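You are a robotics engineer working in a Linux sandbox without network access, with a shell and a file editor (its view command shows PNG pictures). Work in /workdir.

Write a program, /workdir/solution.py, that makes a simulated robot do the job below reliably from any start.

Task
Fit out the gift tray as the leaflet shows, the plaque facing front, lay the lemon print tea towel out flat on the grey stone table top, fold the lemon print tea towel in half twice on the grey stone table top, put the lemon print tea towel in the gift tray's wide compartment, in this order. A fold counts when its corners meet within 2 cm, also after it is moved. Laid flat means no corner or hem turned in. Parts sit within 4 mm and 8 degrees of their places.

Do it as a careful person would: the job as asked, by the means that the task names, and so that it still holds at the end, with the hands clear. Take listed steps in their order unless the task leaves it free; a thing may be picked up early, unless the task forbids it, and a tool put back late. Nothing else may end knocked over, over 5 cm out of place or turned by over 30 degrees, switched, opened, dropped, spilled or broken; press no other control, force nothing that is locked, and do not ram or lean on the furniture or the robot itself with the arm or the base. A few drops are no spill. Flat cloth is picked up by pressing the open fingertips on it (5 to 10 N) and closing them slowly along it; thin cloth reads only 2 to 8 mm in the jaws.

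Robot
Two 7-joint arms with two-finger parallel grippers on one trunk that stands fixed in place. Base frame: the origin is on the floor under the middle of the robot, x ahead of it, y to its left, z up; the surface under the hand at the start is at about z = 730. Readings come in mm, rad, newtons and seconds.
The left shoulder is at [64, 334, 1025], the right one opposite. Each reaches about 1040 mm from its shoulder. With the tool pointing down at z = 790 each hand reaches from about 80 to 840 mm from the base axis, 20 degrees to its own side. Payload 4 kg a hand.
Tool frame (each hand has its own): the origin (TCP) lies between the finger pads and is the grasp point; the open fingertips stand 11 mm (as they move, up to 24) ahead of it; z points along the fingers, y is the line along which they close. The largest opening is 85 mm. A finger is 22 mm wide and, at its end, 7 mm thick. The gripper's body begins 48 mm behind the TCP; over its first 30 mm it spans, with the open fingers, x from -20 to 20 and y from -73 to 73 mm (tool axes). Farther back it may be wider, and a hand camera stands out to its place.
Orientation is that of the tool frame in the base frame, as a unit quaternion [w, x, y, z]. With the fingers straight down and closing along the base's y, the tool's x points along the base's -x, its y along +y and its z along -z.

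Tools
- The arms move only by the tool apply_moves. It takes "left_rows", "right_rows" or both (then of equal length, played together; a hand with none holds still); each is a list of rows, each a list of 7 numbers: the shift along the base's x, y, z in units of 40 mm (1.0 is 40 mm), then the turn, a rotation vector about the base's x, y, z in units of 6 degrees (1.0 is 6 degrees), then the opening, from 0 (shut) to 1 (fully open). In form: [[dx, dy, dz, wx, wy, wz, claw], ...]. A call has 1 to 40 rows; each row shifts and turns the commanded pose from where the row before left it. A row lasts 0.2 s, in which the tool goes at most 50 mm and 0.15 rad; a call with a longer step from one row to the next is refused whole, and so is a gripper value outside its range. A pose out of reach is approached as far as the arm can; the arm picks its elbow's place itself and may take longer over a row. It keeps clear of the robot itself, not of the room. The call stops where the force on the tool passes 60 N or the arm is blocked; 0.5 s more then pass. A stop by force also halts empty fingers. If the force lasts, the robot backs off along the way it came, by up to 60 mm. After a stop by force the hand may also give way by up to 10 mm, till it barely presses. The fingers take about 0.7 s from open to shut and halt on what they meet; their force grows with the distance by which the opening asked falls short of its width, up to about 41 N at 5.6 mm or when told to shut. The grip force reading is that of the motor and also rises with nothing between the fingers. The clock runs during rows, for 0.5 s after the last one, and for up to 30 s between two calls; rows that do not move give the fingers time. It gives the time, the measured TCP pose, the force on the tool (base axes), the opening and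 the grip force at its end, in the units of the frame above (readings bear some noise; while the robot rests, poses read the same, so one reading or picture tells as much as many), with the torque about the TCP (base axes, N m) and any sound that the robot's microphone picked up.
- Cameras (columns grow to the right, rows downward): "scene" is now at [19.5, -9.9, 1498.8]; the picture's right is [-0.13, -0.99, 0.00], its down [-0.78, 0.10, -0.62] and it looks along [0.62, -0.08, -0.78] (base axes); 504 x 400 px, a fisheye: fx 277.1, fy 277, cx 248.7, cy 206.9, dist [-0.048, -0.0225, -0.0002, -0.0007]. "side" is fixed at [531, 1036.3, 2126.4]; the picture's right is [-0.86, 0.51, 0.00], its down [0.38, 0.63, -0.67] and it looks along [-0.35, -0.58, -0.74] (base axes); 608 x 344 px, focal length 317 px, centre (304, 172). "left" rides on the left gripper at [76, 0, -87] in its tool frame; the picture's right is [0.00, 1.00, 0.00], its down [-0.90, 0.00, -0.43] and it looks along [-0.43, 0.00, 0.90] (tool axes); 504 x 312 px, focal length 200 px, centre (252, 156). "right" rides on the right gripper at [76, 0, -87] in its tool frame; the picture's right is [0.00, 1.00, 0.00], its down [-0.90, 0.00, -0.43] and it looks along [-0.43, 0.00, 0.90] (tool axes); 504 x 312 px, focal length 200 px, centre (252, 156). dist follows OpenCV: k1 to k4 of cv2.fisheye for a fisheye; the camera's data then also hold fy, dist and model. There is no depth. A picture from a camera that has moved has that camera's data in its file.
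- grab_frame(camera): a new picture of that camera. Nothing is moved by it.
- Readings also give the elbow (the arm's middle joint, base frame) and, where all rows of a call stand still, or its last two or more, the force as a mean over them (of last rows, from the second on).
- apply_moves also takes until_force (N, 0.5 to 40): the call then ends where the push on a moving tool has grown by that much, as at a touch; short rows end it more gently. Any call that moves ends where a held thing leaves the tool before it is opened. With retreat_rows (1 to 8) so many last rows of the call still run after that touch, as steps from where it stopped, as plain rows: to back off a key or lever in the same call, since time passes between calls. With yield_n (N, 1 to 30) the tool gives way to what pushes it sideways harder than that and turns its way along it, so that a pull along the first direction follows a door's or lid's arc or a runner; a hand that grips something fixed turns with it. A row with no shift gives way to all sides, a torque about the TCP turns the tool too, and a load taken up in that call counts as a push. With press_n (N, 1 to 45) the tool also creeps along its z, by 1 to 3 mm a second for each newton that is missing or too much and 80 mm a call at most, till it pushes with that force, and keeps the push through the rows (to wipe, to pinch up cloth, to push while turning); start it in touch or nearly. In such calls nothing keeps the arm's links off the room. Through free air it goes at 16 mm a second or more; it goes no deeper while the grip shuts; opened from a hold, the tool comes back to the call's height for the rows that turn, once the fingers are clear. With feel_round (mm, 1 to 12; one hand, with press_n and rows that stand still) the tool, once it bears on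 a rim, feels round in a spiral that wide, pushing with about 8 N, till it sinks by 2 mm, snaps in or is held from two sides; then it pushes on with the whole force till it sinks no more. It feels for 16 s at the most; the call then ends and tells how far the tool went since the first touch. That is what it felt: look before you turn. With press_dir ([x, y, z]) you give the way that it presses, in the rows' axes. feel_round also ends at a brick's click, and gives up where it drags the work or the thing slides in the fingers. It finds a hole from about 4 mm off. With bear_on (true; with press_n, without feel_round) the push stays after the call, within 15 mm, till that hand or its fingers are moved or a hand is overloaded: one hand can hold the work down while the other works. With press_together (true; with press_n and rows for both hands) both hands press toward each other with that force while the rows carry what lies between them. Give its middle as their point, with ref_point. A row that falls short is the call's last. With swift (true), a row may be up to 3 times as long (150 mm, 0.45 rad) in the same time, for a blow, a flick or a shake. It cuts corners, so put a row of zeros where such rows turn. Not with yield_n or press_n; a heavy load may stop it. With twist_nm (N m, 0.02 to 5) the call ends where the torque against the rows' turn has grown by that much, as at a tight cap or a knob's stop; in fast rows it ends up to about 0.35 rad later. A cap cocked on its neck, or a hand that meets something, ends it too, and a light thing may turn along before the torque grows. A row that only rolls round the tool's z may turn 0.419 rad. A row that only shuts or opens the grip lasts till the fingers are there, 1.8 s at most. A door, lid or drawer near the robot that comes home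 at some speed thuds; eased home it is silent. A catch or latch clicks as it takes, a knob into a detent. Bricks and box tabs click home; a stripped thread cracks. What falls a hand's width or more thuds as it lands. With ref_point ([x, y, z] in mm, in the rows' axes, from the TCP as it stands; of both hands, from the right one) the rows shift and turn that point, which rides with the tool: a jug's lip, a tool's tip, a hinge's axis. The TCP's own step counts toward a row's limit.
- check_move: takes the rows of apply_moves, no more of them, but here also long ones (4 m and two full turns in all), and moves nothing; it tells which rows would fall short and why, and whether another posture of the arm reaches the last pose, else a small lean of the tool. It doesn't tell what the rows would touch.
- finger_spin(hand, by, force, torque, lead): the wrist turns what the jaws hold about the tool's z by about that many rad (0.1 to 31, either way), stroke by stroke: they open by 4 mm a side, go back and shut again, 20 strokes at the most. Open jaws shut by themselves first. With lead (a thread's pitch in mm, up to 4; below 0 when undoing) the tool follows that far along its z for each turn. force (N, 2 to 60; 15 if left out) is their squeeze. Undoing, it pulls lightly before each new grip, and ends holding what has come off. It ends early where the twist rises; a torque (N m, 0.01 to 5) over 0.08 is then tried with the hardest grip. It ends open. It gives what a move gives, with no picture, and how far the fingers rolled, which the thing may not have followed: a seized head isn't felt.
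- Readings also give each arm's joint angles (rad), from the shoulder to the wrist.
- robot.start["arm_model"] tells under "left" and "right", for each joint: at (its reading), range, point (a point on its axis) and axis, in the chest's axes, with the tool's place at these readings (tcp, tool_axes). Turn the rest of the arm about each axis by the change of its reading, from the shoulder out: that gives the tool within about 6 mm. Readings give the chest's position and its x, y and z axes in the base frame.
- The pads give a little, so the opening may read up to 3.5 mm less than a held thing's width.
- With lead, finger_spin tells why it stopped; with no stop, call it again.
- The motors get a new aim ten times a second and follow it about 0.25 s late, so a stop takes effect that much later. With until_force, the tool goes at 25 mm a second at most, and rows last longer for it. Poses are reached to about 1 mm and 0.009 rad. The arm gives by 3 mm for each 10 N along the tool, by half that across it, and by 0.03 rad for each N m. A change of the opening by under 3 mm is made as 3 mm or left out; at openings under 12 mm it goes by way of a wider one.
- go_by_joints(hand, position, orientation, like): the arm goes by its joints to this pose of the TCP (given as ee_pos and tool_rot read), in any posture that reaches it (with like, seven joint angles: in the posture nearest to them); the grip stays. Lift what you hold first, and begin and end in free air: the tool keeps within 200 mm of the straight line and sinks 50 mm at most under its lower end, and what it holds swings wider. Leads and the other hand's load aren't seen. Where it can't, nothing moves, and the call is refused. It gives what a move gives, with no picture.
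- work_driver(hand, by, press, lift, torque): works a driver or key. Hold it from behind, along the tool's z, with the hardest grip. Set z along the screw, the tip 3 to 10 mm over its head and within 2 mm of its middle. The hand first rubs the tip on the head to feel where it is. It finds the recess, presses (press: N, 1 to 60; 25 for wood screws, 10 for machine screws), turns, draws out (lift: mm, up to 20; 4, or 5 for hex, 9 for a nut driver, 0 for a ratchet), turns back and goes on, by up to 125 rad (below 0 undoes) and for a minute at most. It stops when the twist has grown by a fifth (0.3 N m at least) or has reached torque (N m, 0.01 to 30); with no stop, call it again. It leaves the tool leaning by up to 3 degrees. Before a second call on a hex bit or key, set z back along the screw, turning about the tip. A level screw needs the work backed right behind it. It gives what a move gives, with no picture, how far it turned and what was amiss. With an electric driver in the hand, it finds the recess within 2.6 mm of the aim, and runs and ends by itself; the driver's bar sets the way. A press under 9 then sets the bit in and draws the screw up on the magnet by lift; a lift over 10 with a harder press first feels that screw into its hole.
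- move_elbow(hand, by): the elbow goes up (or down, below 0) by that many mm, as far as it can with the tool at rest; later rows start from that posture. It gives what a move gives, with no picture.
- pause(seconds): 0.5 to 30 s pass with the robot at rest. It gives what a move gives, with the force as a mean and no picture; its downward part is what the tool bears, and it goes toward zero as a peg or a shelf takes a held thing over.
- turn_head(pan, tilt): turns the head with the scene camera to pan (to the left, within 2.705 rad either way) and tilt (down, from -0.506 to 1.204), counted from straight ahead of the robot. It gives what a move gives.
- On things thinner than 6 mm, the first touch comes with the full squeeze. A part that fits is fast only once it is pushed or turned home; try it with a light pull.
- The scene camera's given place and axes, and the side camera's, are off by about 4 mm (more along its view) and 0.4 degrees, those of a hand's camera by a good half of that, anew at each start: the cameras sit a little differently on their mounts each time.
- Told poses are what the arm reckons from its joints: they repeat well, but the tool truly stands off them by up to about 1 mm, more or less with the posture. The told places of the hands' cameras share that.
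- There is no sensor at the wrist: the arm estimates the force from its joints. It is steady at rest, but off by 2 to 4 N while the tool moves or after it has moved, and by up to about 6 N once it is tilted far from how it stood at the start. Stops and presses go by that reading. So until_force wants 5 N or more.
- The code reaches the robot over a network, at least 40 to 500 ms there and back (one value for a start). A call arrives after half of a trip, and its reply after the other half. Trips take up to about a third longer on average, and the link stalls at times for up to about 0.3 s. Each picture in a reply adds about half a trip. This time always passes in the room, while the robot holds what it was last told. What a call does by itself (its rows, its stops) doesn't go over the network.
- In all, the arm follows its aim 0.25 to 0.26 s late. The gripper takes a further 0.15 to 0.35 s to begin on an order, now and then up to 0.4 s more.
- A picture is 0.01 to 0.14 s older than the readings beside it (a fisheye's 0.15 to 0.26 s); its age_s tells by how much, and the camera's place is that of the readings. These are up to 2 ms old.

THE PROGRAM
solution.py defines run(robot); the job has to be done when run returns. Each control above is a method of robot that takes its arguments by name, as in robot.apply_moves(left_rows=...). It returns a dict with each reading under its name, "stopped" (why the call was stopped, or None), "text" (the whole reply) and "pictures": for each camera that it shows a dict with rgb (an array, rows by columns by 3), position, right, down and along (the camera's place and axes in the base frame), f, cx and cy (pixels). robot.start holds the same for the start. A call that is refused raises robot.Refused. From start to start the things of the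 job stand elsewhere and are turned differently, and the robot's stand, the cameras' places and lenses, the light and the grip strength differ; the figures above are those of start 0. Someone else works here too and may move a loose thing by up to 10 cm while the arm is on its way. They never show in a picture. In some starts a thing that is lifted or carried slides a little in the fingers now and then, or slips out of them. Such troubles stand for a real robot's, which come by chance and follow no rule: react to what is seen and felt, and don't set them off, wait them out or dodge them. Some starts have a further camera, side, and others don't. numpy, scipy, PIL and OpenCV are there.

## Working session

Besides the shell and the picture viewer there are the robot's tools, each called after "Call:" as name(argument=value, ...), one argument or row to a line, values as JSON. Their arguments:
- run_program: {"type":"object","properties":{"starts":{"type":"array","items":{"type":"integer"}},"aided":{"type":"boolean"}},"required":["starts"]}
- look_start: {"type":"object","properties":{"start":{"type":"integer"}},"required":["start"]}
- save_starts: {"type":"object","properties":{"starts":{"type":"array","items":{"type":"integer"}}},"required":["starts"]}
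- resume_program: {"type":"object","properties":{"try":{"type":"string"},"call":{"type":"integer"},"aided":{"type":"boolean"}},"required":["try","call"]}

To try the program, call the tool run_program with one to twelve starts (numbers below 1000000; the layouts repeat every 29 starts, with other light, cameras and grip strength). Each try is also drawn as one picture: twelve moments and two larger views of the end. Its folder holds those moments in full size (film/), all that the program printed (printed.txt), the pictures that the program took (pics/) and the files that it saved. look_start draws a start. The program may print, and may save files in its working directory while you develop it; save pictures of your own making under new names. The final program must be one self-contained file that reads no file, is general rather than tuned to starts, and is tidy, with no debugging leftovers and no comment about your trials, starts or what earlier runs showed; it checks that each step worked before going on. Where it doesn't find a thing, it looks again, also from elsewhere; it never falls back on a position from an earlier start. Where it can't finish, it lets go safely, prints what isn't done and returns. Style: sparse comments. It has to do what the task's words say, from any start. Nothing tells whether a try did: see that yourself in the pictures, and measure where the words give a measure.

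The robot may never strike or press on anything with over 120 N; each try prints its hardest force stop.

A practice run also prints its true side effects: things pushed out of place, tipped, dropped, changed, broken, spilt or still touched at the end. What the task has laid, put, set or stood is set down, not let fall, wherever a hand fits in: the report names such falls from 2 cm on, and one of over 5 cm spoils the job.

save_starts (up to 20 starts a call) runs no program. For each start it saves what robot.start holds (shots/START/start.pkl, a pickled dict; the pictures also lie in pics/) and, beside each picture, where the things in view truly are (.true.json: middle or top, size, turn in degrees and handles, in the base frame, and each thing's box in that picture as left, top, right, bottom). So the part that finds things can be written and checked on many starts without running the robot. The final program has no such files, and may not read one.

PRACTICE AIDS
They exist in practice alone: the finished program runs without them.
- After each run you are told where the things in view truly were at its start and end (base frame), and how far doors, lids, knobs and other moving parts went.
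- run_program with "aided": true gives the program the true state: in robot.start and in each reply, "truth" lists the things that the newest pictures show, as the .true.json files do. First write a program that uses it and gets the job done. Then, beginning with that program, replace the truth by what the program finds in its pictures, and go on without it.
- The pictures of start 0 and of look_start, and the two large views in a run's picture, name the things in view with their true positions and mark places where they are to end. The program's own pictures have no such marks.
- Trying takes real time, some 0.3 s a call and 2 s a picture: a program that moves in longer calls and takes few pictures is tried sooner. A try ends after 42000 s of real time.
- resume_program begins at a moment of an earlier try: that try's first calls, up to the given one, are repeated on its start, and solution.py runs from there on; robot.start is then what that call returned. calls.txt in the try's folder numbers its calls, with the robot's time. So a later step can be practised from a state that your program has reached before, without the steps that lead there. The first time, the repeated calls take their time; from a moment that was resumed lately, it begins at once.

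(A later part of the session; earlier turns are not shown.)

Call:
run_program(
  starts=[205,206,207,208,209,210,211,212,213,214,215,216],
  aided=true,
)

```text
start 205: the program ran to its end; ended at 653 s after 271 calls; force stops 7, the hardest at 88 N; side effects: none; picture: runs/083_start205/film.png
truly, at the start (base frame, mm): wooden gift tray middle [390.0, -768.0, 748.0], turned -135.0 degrees; tray divider middle [394.0, -104.0, 761.0], turned -88.0 degrees; blue gift cup middle [383.0, 13.0, 764.0], turned 44.0 degrees; yellow gift cup middle [449.0, 90.0, 749.0], turned -6.0 degrees; green gift cup middle [276.0, -43.0, 764.0], turned 106.0 degrees; citrus candle middle [266.0, 20.0, 764.0], turned 86.0 degrees; gift plaque middle [513.0, -12.0, 768.0], turned -88.0 degrees; lemon print tea towel middle [326.0, -365.0, 749.0], its own corners [[411.0, -352.0, 731.0], [287.0, -250.0, 731.0], [251.0, -497.0, 731.0], [450.0, -411.0, 732.0]], 31% lying open; grey stone table top top [584.0, -386.0, 730.0], turned 86.0 degrees; gift tray's wide compartment top [422.0, -735.0, 736.0], turned -135.0 degrees; cup board middle [392.0, -44.0, 740.0], turned -88.0 degrees
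truly, at the end (base frame, mm): wooden gift tray middle [389.0, -768.0, 748.0], turned -135.0 degrees; tray divider middle [364.0, -530.0, 754.0], turned -127.0 degrees; blue gift cup middle [383.0, 13.0, 764.0], turned 44.0 degrees; yellow gift cup middle [449.0, 90.0, 749.0], turned -6.0 degrees; green gift cup middle [276.0, -43.0, 764.0], turned 106.0 degrees; citrus candle middle [266.0, 20.0, 764.0], turned 86.0 degrees; gift plaque middle [419.0, -738.0, 738.0], turned -49.0 degrees; lemon print tea towel middle [326.0, -366.0, 748.0], its own corners [[411.0, -352.0, 731.0], [287.0, -250.0, 731.0], [252.0, -497.0, 731.0], [451.0, -412.0, 732.0]], 31% lying open; grey stone table top top [584.0, -386.0, 730.0], turned 86.0 degrees; gift tray's wide compartment top [422.0, -736.0, 736.0], turned -135.0 degrees; gift tray leaflet middle [817.0, -640.0, 863.0], turned -93.0 degrees; terracotta tile middle [434.0, 460.0, 734.0], turned -94.0 degrees
truly, parts that move: door turns from 0 (shut) to 100 (open) degrees: -0 at the start, -0 to -0 on the way, 0 at the end

start 206: the program ran to its end; ended at 424 s after 200 calls; force stops 0; side effects: none; picture: runs/083_start206/film.png
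truly, at the start (base frame, mm): wooden gift tray middle [456.0, -607.0, 748.0], turned -91.0 degrees; tray divider middle [401.0, 90.0, 761.0], turned -85.0 degrees; blue gift cup middle [314.0, 125.0, 764.0], turned 125.0 degrees; yellow gift cup middle [397.0, 170.0, 764.0], turned 170.0 degrees; green gift cup middle [316.0, 201.0, 764.0], turned 10.0 degrees; citrus candle middle [467.0, 200.0, 764.0], turned -147.0 degrees; gift plaque middle [514.0, 189.0, 768.0], turned -85.0 degrees; lemon print tea towel middle [406.0, -251.0, 749.0], its own corners [[484.0, -201.0, 731.0], [350.0, -149.0, 731.0], [387.0, -391.0, 731.0], [544.0, -302.0, 731.0]], 30% lying open; grey stone table top top [636.0, -174.0, 730.0], turned 95.0 degrees; gift tray's wide compartment top [457.0, -561.0, 736.0], turned -91.0 degrees; cup board middle [395.0, 150.0, 740.0], turned -85.0 degrees
truly, at the end (base frame, mm):

start 207: the program ran to its end; ended at 382 s after 172 calls; force stops 0; side effects: none; picture: runs/083_start207/film.png
truly, at the start (base frame, mm): wooden gift tray middle [434.0, -818.0, 748.0], turned -79.0 degrees; tray divider middle [381.0, -124.0, 761.0], turned -86.0 degrees; blue gift cup middle [287.0, -85.0, 764.0], turned 152.0 degrees; yellow gift cup middle [375.0, -9.0, 764.0], turned -86.0 degrees; green gift cup middle [359.0, -83.0, 764.0], turned -13.0 degrees; citrus candle middle [440.0, -36.0, 764.0], turned 73.0 degrees; gift plaque middle [496.0, -27.0, 768.0], turned -86.0 degrees; lemon print tea towel middle [402.0, -366.0, 748.0], its own corners [[497.0, -335.0, 731.0], [353.0, -253.0, 731.0], [379.0, -492.0, 731.0], [528.0, -391.0, 737.0]], 33% lying open; grey stone table top top [620.0, -394.0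, 730.0], turned 94.0 degrees; gift tray's wide compartment top [425.0, -773.0, 736.0], turned -79.0 degrees; cup board middle [377.0, -64.0, 740.0], turned -86.0 degrees
truly, at the end (base frame, mm): wooden gift tray middle [434.0, -818.0, 748.0], turned -79.0 degrees; tray divider middle [386.0, -178.0, 753.0], turned -85.0 degrees; blue gift cup middle [287.0, -85.0, 764.0], turned 152.0 degrees; yellow gift cup middle [375.0, -9.0, 764.0], turned -86.0 degrees; green gift cup middle [359.0, -83.0, 764.0], turned -13.0 degrees; citrus candle middle [430.0, -105.0, 764.0], turned 76.0 degrees; gift plaque middle [492.0, -27.0, 768.0], turned -86.0 degrees; lemon print tea towel middle [405.0, -369.0, 743.0], its own corners [[500.0, -337.0, 731.0], [353.0, -253.0, 731.0], [380.0, -492.0, 731.0], [547.0, -430.0, 731.0]], 36% lying open; grey stone table top top [620.0, -394.0, 730.0], turned 94.0 degrees; gift tray's wide compartment top [425.0, -773.0, 736.0], turned -79.0 degrees; gift tray leaflet middle [805.0, -650.0, 863.0], turned -71.0 degrees; terracotta tile middle [359.0, 425.0, 734.0], turned -86.0 degrees

start 208: the program ran to its end; ended at 617 s after 260 calls; force stops 0; side effects: none; picture: runs/083_start208/film.png
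truly, at the start (base frame, mm): wooden gift tray middle [465.0, -684.0, 748.0], turned -99.0 degrees; tray divider middle [360.0, -27.0, 761.0], turned -110.0 degrees; blue gift cup middle [261.0, 62.0, 764.0], turned 110.0 degrees; yellow gift cup middle [401.0, 81.0, 764.0], turned -110.0 degrees; green gift cup middle [338.0, 116.0, 764.0], turned -124.0 degrees; citrus candle middle [427.0, 1.0, 764.0], turned -89.0 degrees; gift plaque middle [504.0, 15.0, 768.0], turned -110.0 degrees; lemon print tea towel middle [415.0, -247.0, 749.0], its own corners [[516.0, -219.0, 731.0], [368.0, -140.0, 731.0], [369.0, -377.0, 731.0], [537.0, -264.0, 733.0]], 28% lying open; grey stone table top top [611.0, -296.0, 730.0], turned 92.0 degrees; gift tray's wide compartment top [472.0, -639.0, 736.0], turned -99.0 degrees; cup board middle [380.0, 30.0, 740.0], turned -110.0 degrees
truly, at the end (base frame, mm): wooden gift tray middle [466.0, -684.0, 748.0], turned -99.0 degrees; tray divider middle [458.0, -738.0, 759.0], turned 81.0 degrees; blue gift cup middle [261.0, 62.0, 764.0], turned 110.0 degrees; yellow gift cup middle [401.0, 81.0, 764.0], turned -110.0 degrees; green gift cup middle [338.0, 116.0, 764.0], turned -124.0 degrees; citrus candle middle [427.0, 1.0, 764.0], turned -89.0 degrees; gift plaque middle [515.0, -597.0, 738.0], turned -105.0 degrees; lemon print tea towel middle [415.0, -249.0, 747.0], its own corners [[516.0, -219.0, 731.0], [368.0, -140.0, 731.0], [367.0, -379.0, 731.0], [535.0, -262.0, 731.0]], 29% lying open; grey stone table top top [611.0, -296.0, 730.0], turned 92.0 degrees; gift tray's wide compartment top [473.0, -639.0, 736.0], turned -99.0 degrees; terracotta tile middle [367.0, 528.0, 734.0], turned -88.0 degrees; folded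 blue t-shirt middle [561.0, 527.0, 781.0], turned -87.0 degrees; gift tray leaflet middle [859.0, -514.0, 863.0], turned -76.0 degrees; folded blue t-shirt middle [562.0, 522.0, 761.0], turned -86.0 degrees

start 209: the program ran to its end; ended at 660 s after 314 calls; force stops 0; side effects: pressed on shop door with the arm or base; picture: runs/083_start209/film.png
truly, at the start (base frame, mm): wooden gift tray middle [484.0, -496.0, 748.0], turned -77.0 degrees; tray divider middle [415.0, 179.0, 761.0], turned -91.0 degrees; blue gift cup middle [308.0, 246.0, 764.0], turned -123.0 degrees; yellow gift cup middle [436.0, 292.0, 764.0], turned -12.0 degrees; green gift cup middle [348.0, 322.0, 764.0], turned 38.0 degrees; citrus candle middle [486.0, 221.0, 764.0], turned 81.0 degrees; gift plaque middle [539.0, 264.0, 768.0], turned -91.0 degrees; lemon print tea towel middle [403.0, -143.0, 747.0], its own corners [[495.0, -118.0, 731.0], [357.0, -33.0, 731.0], [356.0, -269.0, 731.0], [539.0, -195.0, 731.0]], 30% lying open; grey stone table top top [631.0, -101.0, 730.0], turned 91.0 degrees; gift tray's wide compartment top [474.0, -451.0, 736.0], turned -77.0 degrees; cup board middle [417.0, 239.0, 740.0], turned -91.0 degrees; gift tray leaflet middle [839.0, -359.0, 863.0], turned -85.0 degrees
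truly, at the end (base frame, mm): wooden gift tray middle [484.0, -496.0, 748.0], turned -77.0 degrees; tray divider middle [496.0, -549.0, 759.0], turned 103.0 degrees; blue gift cup middle [308.0, 246.0, 764.0], turned -123.0 degrees; yellow gift cup middle [436.0, 292.0, 764.0], turned -12.0 degrees; green gift cup middle [348.0, 322.0, 764.0], turned 38.0 degrees; citrus candle middle [486.0, 221.0, 764.0], turned 81.0 degrees; gift plaque middle [476.0, -452.0, 738.0], turned 120.0 degrees; lemon print tea towel middle [403.0, -143.0, 746.0], its own corners [[495.0, -118.0, 731.0], [357.0, -33.0, 731.0], [356.0, -270.0, 731.0], [542.0, -187.0, 731.0]], 31% lying open; grey stone table top top [631.0, -101.0, 730.0], turned 91.0 degrees; gift tray's wide compartment top [474.0, -451.0, 736.0], turned -77.0 degrees; terracotta tile middle [410.0, 730.0, 734.0], turned -89.0 degrees; gift tray leaflet middle [839.0, -359.0, 863.0], turned -85.0 degrees; folded blue t-shirt middle [605.0, 723.0, 781.0], turned -89.0 degrees; folded blue t-shirt middle [605.0, 718.0, 761.0], turned -88.0 degrees

start 210: the program ran to its end; ended at 337 s after 163 calls; force stops 0; side effects: none; picture: runs/083_start210/film.png
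truly, at the start (base frame, mm): wooden gift tray middle [403.0, -730.0, 748.0], turned -7.0 degrees; tray divider middle [412.0, -18.0, 761.0], turned -85.0 degrees; blue gift cup middle [358.0, 23.0, 764.0], turned 141.0 degrees; yellow gift cup middle [416.0, 167.0, 749.0], turned -135.0 degrees; green gift cup middle [287.0, 165.0, 749.0], turned -33.0 degrees; citrus candle middle [484.0, 26.0, 764.0], turned -4.0 degrees; gift plaque middle [526.0, 79.0, 768.0], turned -85.0 degrees; lemon print tea towel middle [341.0, -320.0, 751.0], its own corners [[431.0, -318.0, 731.0], [328.0, -194.0, 731.0], [274.0, -433.0, 731.0], [440.0, -325.0, 749.0]], 28% lying open; grey stone table top top [597.0, -311.0, 730.0], turned 85.0 degrees; gift tray's wide compartment top [357.0, -724.0, 736.0], turned -7.0 degrees; cup board middle [407.0, 41.0, 740.0], turned -85.0 degrees; gift tray leaflet middle [801.0, -682.0, 863.0], turned -107.0 degrees
truly, at the end (base frame, mm): wooden gift tray middle [403.0, -730.0, 748.0], turned -7.0 degrees; tray divider middle [458.0, -736.0, 759.0], turned -7.0 degrees; blue gift cup middle [364.0, 39.0, 764.0], turned -180.0 degrees; yellow gift cup middle [416.0, 167.0, 749.0], turned -135.0 degrees; green gift cup middle [287.0, 165.0, 749.0], turned -33.0 degrees; citrus candle middle [484.0, 26.0, 764.0], turned -4.0 degrees; gift plaque middle [518.0, -627.0, 768.0], turned -7.0 degrees; lemon print tea towel middle [341.0, -320.0, 751.0], its own corners [[431.0, -318.0, 731.0], [328.0, -194.0, 731.0], [274.0, -433.0, 731.0], [440.0, -325.0, 749.0]], 28% lying open; grey stone table top top [597.0, -311.0, 730.0], turned 85.0 degrees; gift tray's wide compartment top [357.0, -724.0, 736.0], turned -7.0 degrees; terracotta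 tile middle [456.0, 537.0, 734.0], turned -95.0 degrees; gift tray leaflet middle [801.0, -682.0, 863.0], turned -107.0 degrees

start 211: the program ran to its end; ended at 523 s after 212 calls; force stops 0; side effects: none; picture: runs/083_start211/film.png
truly, at the start (base frame, mm): wooden gift tray middle [508.0, -489.0, 748.0], turned -85.0 degrees; tray divider middle [437.0, 225.0, 761.0], turned -87.0 degrees; blue gift cup middle [381.0, 287.0, 764.0], turned -87.0 degrees; yellow gift cup middle [433.0, 340.0, 764.0], turned -87.0 degrees; green gift cup middle [362.0, 355.0, 764.0], turned -169.0 degrees; citrus candle middle [491.0, 320.0, 764.0], turned -92.0 degrees; gift plaque middle [554.0, 319.0, 768.0], turned -87.0 degrees; lemon print tea towel middle [445.0, -79.0, 749.0], its own corners [[531.0, -48.0, 731.0], [384.0, 27.0, 731.0], [411.0, -221.0, 731.0], [568.0, -87.0, 736.0]], 30% lying open; grey stone table top top [663.0, -63.0, 730.0], turned 92.0 degrees; gift tray's wide compartment top [504.0, -444.0, 736.0], turned -85.0 degrees; cup board middle [433.0, 285.0, 740.0], turned -87.0 degrees
truly, at the end (base frame, mm):

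start 212: the program ran to its end; ended at 467 s after 232 calls; force stops 0; side effects: none; picture: runs/083_start212/film.png
truly, at the start (base frame, mm): wooden gift tray middle [415.0, -481.0, 748.0], turned -166.0 degrees; tray divider middle [395.0, 186.0, 761.0], turned -83.0 degrees; blue gift cup middle [342.0, 221.0, 764.0], turned 178.0 degrees; yellow gift cup middle [337.0, 317.0, 764.0], turned -11.0 degrees; green gift cup middle [413.0, 383.0, 749.0], turned -165.0 degrees; citrus candle middle [456.0, 274.0, 764.0], turned 80.0 degrees; gift plaque middle [504.0, 290.0, 768.0], turned -83.0 degrees; lemon print tea towel middle [351.0, -58.0, 746.0], its own corners [[438.0, -23.0, 731.0], [299.0, 53.0, 731.0], [316.0, -184.0, 731.0], [505.0, -161.0, 732.0]], 36% lying open; grey stone table top top [592.0, -65.0, 730.0], turned 90.0 degrees; gift tray's wide compartment top [459.0, -471.0, 736.0], turned -166.0 degrees; cup board middle [387.0, 246.0, 740.0], turned -83.0 degrees
truly, at the end (base frame, mm): wooden gift tray middle [415.0, -480.0, 748.0], turned -166.0 degrees; tray divider middle [360.0, -493.0, 759.0], turned 14.0 degrees; blue gift cup middle [342.0, 221.0, 764.0], turned 178.0 degrees; yellow gift cup middle [338.0, 317.0, 764.0], turned -11.0 degrees; green gift cup middle [413.0, 383.0, 749.0], turned -165.0 degrees; citrus candle middle [456.0, 274.0, 764.0], turned 80.0 degrees; gift plaque middle [343.0, -618.0, 768.0], turned -166.0 degrees; lemon print tea towel middle [349.0, -58.0, 745.0], its own corners [[438.0, -23.0, 731.0], [299.0, 53.0, 731.0], [302.0, -190.0, 731.0], [507.0, -162.0, 732.0]], 37% lying open; grey stone table top top [592.0, -65.0, 730.0], turned 90.0 degrees; gift tray's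 wide compartment top [459.0, -470.0, 736.0], turned -166.0 degrees; terracotta tile middle [383.0, 768.0, 734.0], turned -90.0 degrees; folded blue t-shirt middle [578.0, 759.0, 781.0], turned -90.0 degrees; gift tray leaflet middle [852.0, -407.0, 863.0], turned -93.0 degrees; folded blue t-shirt middle [578.0, 754.0, 761.0], turned -89.0 degrees; folded blue t-shirt middle [577.0, 760.0, 740.0], turned -91.0 degrees

start 213: the program ran to its end; ended at 431 s after 217 calls; force stops 0; side effects: none; picture: runs/083_start213/film.png
truly, at the start (base frame, mm): wooden gift tray middle [459.0, -477.0, 748.0], turned 179.0 degrees; tray divider middle [400.0, 211.0, 761.0], turned -83.0 degrees; blue gift cup middle [390.0, 269.0, 764.0], turned -74.0 degrees; yellow gift cup middle [362.0, 402.0, 749.0], turned 7.0 degrees; green gift cup middle [303.0, 304.0, 764.0], turned -88.0 degrees; citrus candle middle [429.0, 359.0, 764.0], turned 63.0 degrees; gift plaque middle [510.0, 314.0, 768.0], turned -83.0 degrees; lemon print tea towel middle [386.0, 33.0, 749.0], its own corners [[471.0, 43.0, 731.0], [355.0, 152.0, 731.0], [351.0, -97.0, 731.0], [495.0, 32.0, 732.0]], 29% lying open; grey stone table top top [596.0, -42.0, 730.0], turned 92.0 degrees; gift tray's wide compartment top [505.0, -478.0, 736.0], turned 179.0 degrees; cup board middle [392.0, 270.0, 740.0], turned -83.0 degrees; gift tray leaflet middle [878.0, -308.0, 863.0], turned -91.0 degrees
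truly, at the end (base frame, mm): wooden gift tray middle [460.0, -468.0, 748.0], turned 180.0 degrees; tray divider middle [405.0, -468.0, 759.0], turned 0.0 degrees; blue gift cup middle [390.0, 269.0, 764.0], turned -74.0 degrees; yellow gift cup middle [362.0, 401.0, 749.0], turned 7.0 degrees; green gift cup middle [303.0, 304.0, 764.0], turned -88.0 degrees; citrus candle middle [429.0, 359.0, 764.0], turned 63.0 degrees; gift plaque middle [359.0, -583.0, 768.0], turned -179.0 degrees; lemon print tea towel middle [388.0, 31.0, 743.0], its own corners [[467.0, 41.0, 731.0], [341.0, 155.0, 731.0], [352.0, -95.0, 731.0], [502.0, 27.0, 731.0]], 32% lying open; grey stone table top top [596.0, -42.0, 730.0], turned 92.0 degrees; gift tray's wide compartment top [506.0, -468.0, 736.0], turned 180.0 degrees; terracotta tile middle [364.0, 786.0, 734.0], turned -88.0 degrees; folded blue t-shirt middle [559.0, 782.0, 781.0], turned -88.0 degrees; folded blue t-shirt middle [560.0, 777.0, 761.0], turned -87.0 degrees; folded blue t-shirt middle [558.0, 783.0, 740.0], turned -90.0 degrees

start 214: the program ran to its end; ended at 336 s after 170 calls; force stops 0; side effects: none; picture: runs/083_start214/film.png
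truly, at the start (base frame, mm): wooden gift tray middle [388.0, -876.0, 748.0], turned -94.0 degrees; tray divider middle [441.0, -171.0, 761.0], turned -84.0 degrees; blue gift cup middle [416.0, -123.0, 764.0], turned 23.0 degrees; yellow gift cup middle [263.0, -44.0, 756.0], turned -165.0 degrees; green gift cup middle [367.0, -42.0, 764.0], turned -115.0 degrees; citrus candle middle [306.0, -117.0, 764.0], turned 162.0 degrees; gift plaque middle [554.0, -71.0, 768.0], turned -84.0 degrees; lemon print tea towel middle [332.0, -526.0, 748.0], its own corners [[411.0, -506.0, 731.0], [301.0, -406.0, 731.0], [295.0, -654.0, 731.0], [440.0, -551.0, 731.0]], 28% lying open; grey stone table top top [582.0, -498.0, 730.0], turned 85.0 degrees; gift tray's wide compartment top [391.0, -830.0, 736.0], turned -94.0 degrees; cup board middle [435.0, -111.0, 740.0], turned -84.0 degrees; gift tray leaflet middle [784.0, -758.0, 863.0], turned -99.0 degrees
truly, at the end (base frame, mm): wooden gift tray middle [388.0, -877.0, 748.0], turned -94.0 degrees; tray divider middle [384.0, -931.0, 759.0], turned -94.0 degrees; blue gift cup middle [416.0, -123.0, 764.0], turned 23.0 degrees; yellow gift cup middle [263.0, -44.0, 756.0], turned -165.0 degrees; green gift cup middle [367.0, -42.0, 764.0], turned -115.0 degrees; citrus candle middle [306.0, -117.0, 764.0], turned 162.0 degrees; gift plaque middle [496.0, -986.0, 768.0], turned -94.0 degrees; lemon print tea towel middle [332.0, -526.0, 748.0], its own corners [[411.0, -506.0, 731.0], [301.0, -406.0, 731.0], [295.0, -654.0, 731.0], [440.0, -551.0, 731.0]], 28% lying open; grey stone table top top [582.0, -498.0, 730.0], turned 85.0 degrees; gift tray's wide compartment top [392.0, -831.0, 736.0], turned -94.0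 degrees; gift tray leaflet middle [784.0, -758.0, 863.0], turned -99.0 degrees

start 215: the program ran to its end; ended at 502 s after 193 calls; force stops 0; side effects: none; picture: runs/083_start215/film.png
truly, at the start (base frame, mm): wooden gift tray middle [480.0, -715.0, 748.0], turned -71.0 degrees; tray divider middle [403.0, -36.0, 761.0], turned -86.0 degrees; blue gift cup middle [467.0, 12.0, 764.0], turned -24.0 degrees; yellow gift cup middle [367.0, 83.0, 764.0], turned 32.0 degrees; green gift cup middle [270.0, 28.0, 764.0], turned 43.0 degrees; citrus candle middle [470.0, 145.0, 748.0], turned 177.0 degrees; gift plaque middle [519.0, 60.0, 768.0], turned -86.0 degrees; lemon print tea towel middle [375.0, -316.0, 749.0], its own corners [[458.0, -292.0, 731.0], [322.0, -218.0, 731.0], [337.0, -456.0, 731.0], [495.0, -354.0, 731.0]], 30% lying open; grey stone table top top [632.0, -306.0, 730.0], turned 94.0 degrees; gift tray's wide compartment top [465.0, -672.0, 736.0], turned -71.0 degrees; cup board middle [399.0, 24.0, 740.0], turned -86.0 degrees
truly, at the end (base frame, mm): wooden gift tray middle [480.0, -716.0, 748.0], turned -71.0 degrees; tray divider middle [498.0, -768.0, 759.0], turned 109.0 degrees; blue gift cup middle [467.0, 12.0, 764.0], turned -24.0 degrees; yellow gift cup middle [365.0, -1.0, 757.0], turned 6.0 degrees; green gift cup middle [270.0, 28.0, 764.0], turned 43.0 degrees; citrus candle middle [470.0, 145.0, 748.0], turned 177.0 degrees; gift plaque middle [542.0, -206.0, 760.0], turned 12.0 degrees; lemon print tea towel middle [379.0, -318.0, 745.0], its own corners [[458.0, -290.0, 731.0], [321.0, -218.0, 731.0], [334.0, -460.0, 731.0], [514.0, -364.0, 731.0]], 33% lying open; grey stone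 table top top [632.0, -306.0, 730.0], turned 94.0 degrees; gift tray's wide compartment top [465.0, -672.0, 736.0], turned -71.0 degrees; cup board middle [399.0, 24.0, 740.0], turned -86.0 degrees; terracotta tile middle [368.0, 512.0, 734.0], turned -86.0 degrees; folded blue t-shirt middle [563.0, 515.0, 781.0], turned -86.0 degrees; folded blue t-shirt middle [564.0, 510.0, 761.0], turned -85.0 degrees

start 216: the program ran to its end; ended at 369 s after 178 calls; force stops 0; side effects: none; picture: runs/083_start216/film.png
truly, at the start (base frame, mm): wooden gift tray middle [502.0, -428.0, 748.0], turned -92.0 degrees; tray divider middle [396.0, 250.0, 761.0], turned -75.0 degrees; blue gift cup middle [295.0, 284.0, 764.0], turned 10.0 degrees; yellow gift cup middle [371.0, 389.0, 764.0], turned -102.0 degrees; green gift cup middle [297.0, 357.0, 764.0], turned -63.0 degrees; citrus candle middle [424.0, 314.0, 764.0], turned -107.0 degrees; gift plaque middle [491.0, 366.0, 768.0], turned -75.0 degrees; lemon print tea towel middle [461.0, -45.0, 749.0], its own corners [[548.0, -1.0, 731.0], [401.0, 63.0, 731.0], [432.0, -179.0, 731.0], [614.0, -73.0, 731.0]], 32% lying open; grey stone table top top [632.0, -22.0, 730.0], turned 95.0 degrees; gift tray's wide compartment top [504.0, -382.0, 736.0], turned -92.0 degrees; cup board middle [380.0, 308.0, 740.0], turned -75.0 degrees
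truly, at the end (base frame, mm): wooden gift tray middle [502.0, -428.0, 748.0], turned -92.0 degrees; tray divider middle [500.0, -484.0, 759.0], turned 87.0 degrees; blue gift cup middle [295.0, 284.0, 764.0], turned 10.0 degrees; yellow gift cup middle [371.0, 389.0, 764.0], turned -102.0 degrees; green gift cup middle [297.0, 357.0, 764.0], turned -63.0 degrees; citrus candle middle [424.0, 314.0, 764.0], turned -107.0 degrees; gift plaque middle [481.0, 242.0, 745.0], turned 15.0 degrees; lemon print tea towel middle [461.0, -45.0, 749.0], its own corners [[548.0, -1.0, 731.0], [401.0, 63.0, 731.0], [432.0, -179.0, 731.0], [614.0, -73.0, 731.0]], 32% lying open; grey stone table top top [632.0, -22.0, 730.0], turned 95.0 degrees; gift tray's wide compartment top [504.0, -382.0, 736.0], turned -92.0 degrees; gift tray leaflet middle [890.0, -357.0, 863.0], turned -90.0 degrees; terracotta tile middle [358.0, 793.0, 734.0], turned -85.0 degrees; folded blue t-shirt middle [553.0, 799.0, 781.0], turned -85.0 degrees; folded blue t-shirt middle [554.0, 794.0, 761.0], turned -84.0 degrees; folded blue t-shirt middle [552.0, 800.0, 740.0], turned -87.0 degrees
```

```bash
cd /workdir && wc -l src/*.py && cat tt.sh && ./tt.sh 083 | head -150
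```

```text
   162 src/a_rig.py
    35 src/b_cam.py
   167 src/c_arm.py
   152 src/d_motion.py
   139 src/e_see.py
    94 src/f_fit.py
   221 src/g_scene.py
   281 src/h_parts.py
   317 src/i_fitter.py
    91 src/s_slide.py
   210 src/t_cloth.py
   407 src/u_towel.py
   312 src/v_fold.py
    15 src/z_run.py
  2603 total
for d in runs/$1_start*; do echo "== ${d#*start}: $(grep -E 'TROUBLE|FAILED|DONE|Trace|Error|MISS|unconfirmed|stock|  !' $d/out.txt | sed 's/; the commanded.*//; s/stopped in row//' | cut -c1-110 | tr '\n' '|' | tr -s ' ')"; done
== 205:  TROUBLE PED c33 [193.0, -296.0, 149.0] 34.1| ! 56 ['right hand out of reach, approached as far as the arm can: row 10 (row 10: joint 1 at its end (1 is a| ! 62 ['stopped (right hand): the force on the tool passed its limit at 80 N (the readings are from after the| ! 63 ['stopped (right hand): the force on the tool passed its limit at 60 N (the readings are from after the| ! 64 ['stopped (right hand): the force on the tool passed its limit at 79 N (the readings are from after the| ! 65 ['stopped (right hand): the force on the tool passed its limit at 88 N (the readings are from after the| ! 66 ['stopped (right hand): the force on the tool passed its limit at 80 N (the readings are from after the| ! 67 ['stopped (right hand): the force on the tool passed its limit at 79 N (the readings are from after the| ! 68 ['stopped (right hand): the force on the tool passed its limit at 73 N (the readings are from after the| ! 90 ["right hand out of reach, approached as far as the arm can: row 2 (row 2: the arm would meet the robot| TROUBLE divider is not in the fingers c92 [-23.0, 581.0, 33.0] 37.2| TROUBLE divider cannot be reached c104 [58.0, 551.0, 90.0] 85.2|FAILED late c=104| TROUBLE PED c114 [263.0, -205.0, 150.0] 34.1| ! 173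 [' 17 (right hand): the held thing left the tool| TROUBLE ing slips out of the fingers c173 [253.0, -500.0, 149.0] 0.0| TROUBLE topple the plaque is not in the fingers c195|FAILED late c=271|
== 206:  TROUBLE PED c43 [183.0, 10.0, 151.0] 34.0|DONE divider r=337| TROUBLE PED c107 [306.0, 178.0, 150.0] 34.0|FAILED the plaque is not to be seen c=200|
== 207:  TROUBLE PED c35 [200.0, -103.0, 150.0] 34.0| ! 58 ["left hand out of reach, approached as far as the arm can: row 1 (row 1: the arm can't take that pose | TROUBLE other hand does not get the divider c59 [287.0, 376.0, 210.0] 44.3| TROUBLE divider is not in the fingers c80 [62.0, 638.0, 16.0] 36.7|FAILED late c=111| unconfirmed 0.25 [-8.4, -0.0, 0.0] true [3.7, -0.6, 0.0] tilt11/0| TROUBLE plaque is not where it was c114 [220.0, 397.0, 96.0] 84.8|FAILED the plaque is not to be seen c=172|
== 208:  TROUBLE PED c34 [203.0, -202.0, 150.0] 34.0|DONE divider r=349| TROUBLE PED c97 [328.0, -444.0, 150.0] 34.0| TROUBLE topple the plaque cannot be turned over c117| TROUBLE topple the plaque cannot be turned over c145| TROUBLE topple the plaque cannot be turned over c173| TROUBLE topple the plaque cannot be turned over c202| TROUBLE topple the plaque cannot be turned over c230| TROUBLE topple the plaque cannot be turned over c260|FAILED late c=260|
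== 209:  TROUBLE PED c43 [244.0, -263.0, 150.0] 34.0|DONE divider r=353| TROUBLE PED c117 [320.0, 2.0, 150.0] 34.0| ! 165 [' 7 (right hand): the arm was blocked (upper arm on something outside)| ! 176 [' 3 (right hand): the arm was blocked (upper arm on something outside)| ! 193 [' 3 (right hand): the arm was blocked (upper arm on something outside)| ! 210 [' 3 (right hand): the arm was blocked (upper arm on something outside)| TROUBLE right hand does not get to [ 456. -463. 814.] c212 [226.0, -327.0, 170.0] 82.4| ! 228 [' 3 (right hand): the arm was blocked (upper arm on something outside)| ! 244 [' 3 (right hand): the arm was blocked (upper arm on something outside)| ! 260 [' 3 (right hand): the arm was blocked (upper arm on something outside)| TROUBLE right hand does not get to [ 456. -463. 814.] c262 [227.0, -328.0, 170.0] 82.4| ! 268 [' 7 (right hand): the arm was blocked (upper arm on something outside)| ! 279 [' 3 (right hand): the arm was blocked (upper arm on something outside)| ! 295 [' 3 (right hand): the arm was blocked (upper arm on something outside)| ! 312 [' 3 (right hand): the arm was blocked (upper arm on something outside)| TROUBLE right hand does not get to [ 456. -463. 814.] c314 [226.0, -326.0, 169.0] 82.4|FAILED late c=314|
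== 210:  TROUBLE PED c37 [228.0, 20.0, 153.0] 34.0|DONE divider r=249| TROUBLE PED c78 [329.0, -98.0, 149.0] 34.0|DONE plaque r=629|
== 211:  TROUBLE PED c43 [211.0, -141.0, 149.0] 34.1| ! 93 [' 5 (right hand): it sank and bears again, or is held from two sides|DONE divider r=387| TROUBLE PED c112 [318.0, -26.0, 150.0] 34.1| TROUBLE plaque cannot be reached c122 [406.0, 12.0, 88.0] 85.2| TROUBLE plaque cannot be reached c130 [408.0, 13.0, 88.0] 85.2| TROUBLE plaque cannot be reached c138 [407.0, 13.0, 89.0] 85.2| TROUBLE plaque cannot be reached c146 [407.0, 12.0, 89.0] 85.2| TROUBLE plaque cannot be reached c154 [407.0, 12.0, 89.0] 85.2| TROUBLE plaque cannot be reached c162 [407.0, 13.0, 89.0] 85.2| TROUBLE plaque cannot be reached c170 [406.0, 12.0, 89.0] 85.2| TROUBLE plaque cannot be reached c178 [406.0, 12.0, 90.0] 85.2| TROUBLE plaque cannot be reached c186 [407.0, 13.0, 90.0] 85.2| TROUBLE plaque cannot be reached c194 [406.0, 12.0, 90.0] 85.2| TROUBLE plaque cannot be reached c200 [406.0, 13.0, 90.0] 85.2| TROUBLE plaque cannot be reached c206 [406.0, 12.0, 90.0] 85.2| TROUBLE plaque cannot be reached c212 [406.0, 12.0, 90.0] 85.2|FAILED the plaque is not in its place c=212|
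== 212:  TROUBLE PED c43 [209.0, -298.0, 149.0] 34.0| ! 97 [' 5 (right hand): it sank and bears again, or is held from two sides|DONE divider r=401| TROUBLE PED c113 [254.0, -391.0, 150.0] 84.8| ! 176 [' 5 (right hand): the arm was blocked (upper arm on something outside)|DONE plaque r=888|
== 213:  TROUBLE PED c43 [207.0, -46.0, 151.0] 34.1|DONE divider r=353| TROUBLE PED c107 [353.0, 234.0, 149.0] 34.1| ! 153 [' 6 (right hand): the arm was blocked (upper arm on something outside)| ! 156 [' 4 (right hand): the arm was blocked (upper arm on something outside)| ! 186 [' 5 (right hand): the arm was blocked (upper arm on something outside)| ! 189 [' 5 (right hand): the arm was blocked (upper arm on something outside)|DONE plaque r=857|
== 214:  TROUBLE PED c35 [232.0, -7.0, 152.0] 34.0|DONE divider r=242| TROUBLE PED c81 [335.0, 6.0, 150.0] 34.0|DONE plaque r=630|
== 215: stock ['blue cup']| TROUBLE PED c40 [216.0, -190.0, 152.0] 33.9|DONE divider r=400| TROUBLE PED c104 [330.0, -37.0, 149.0] 33.9|FAILED the plaque is not to be seen c=193|
== 216:  TROUBLE PED c38 [193.0, 103.0, 149.0] 33.9|DONE divider r=336| TROUBLE PED c106 [298.0, 298.0, 149.0] 33.9|FAILED the plaque is not to be seen c=178|
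```

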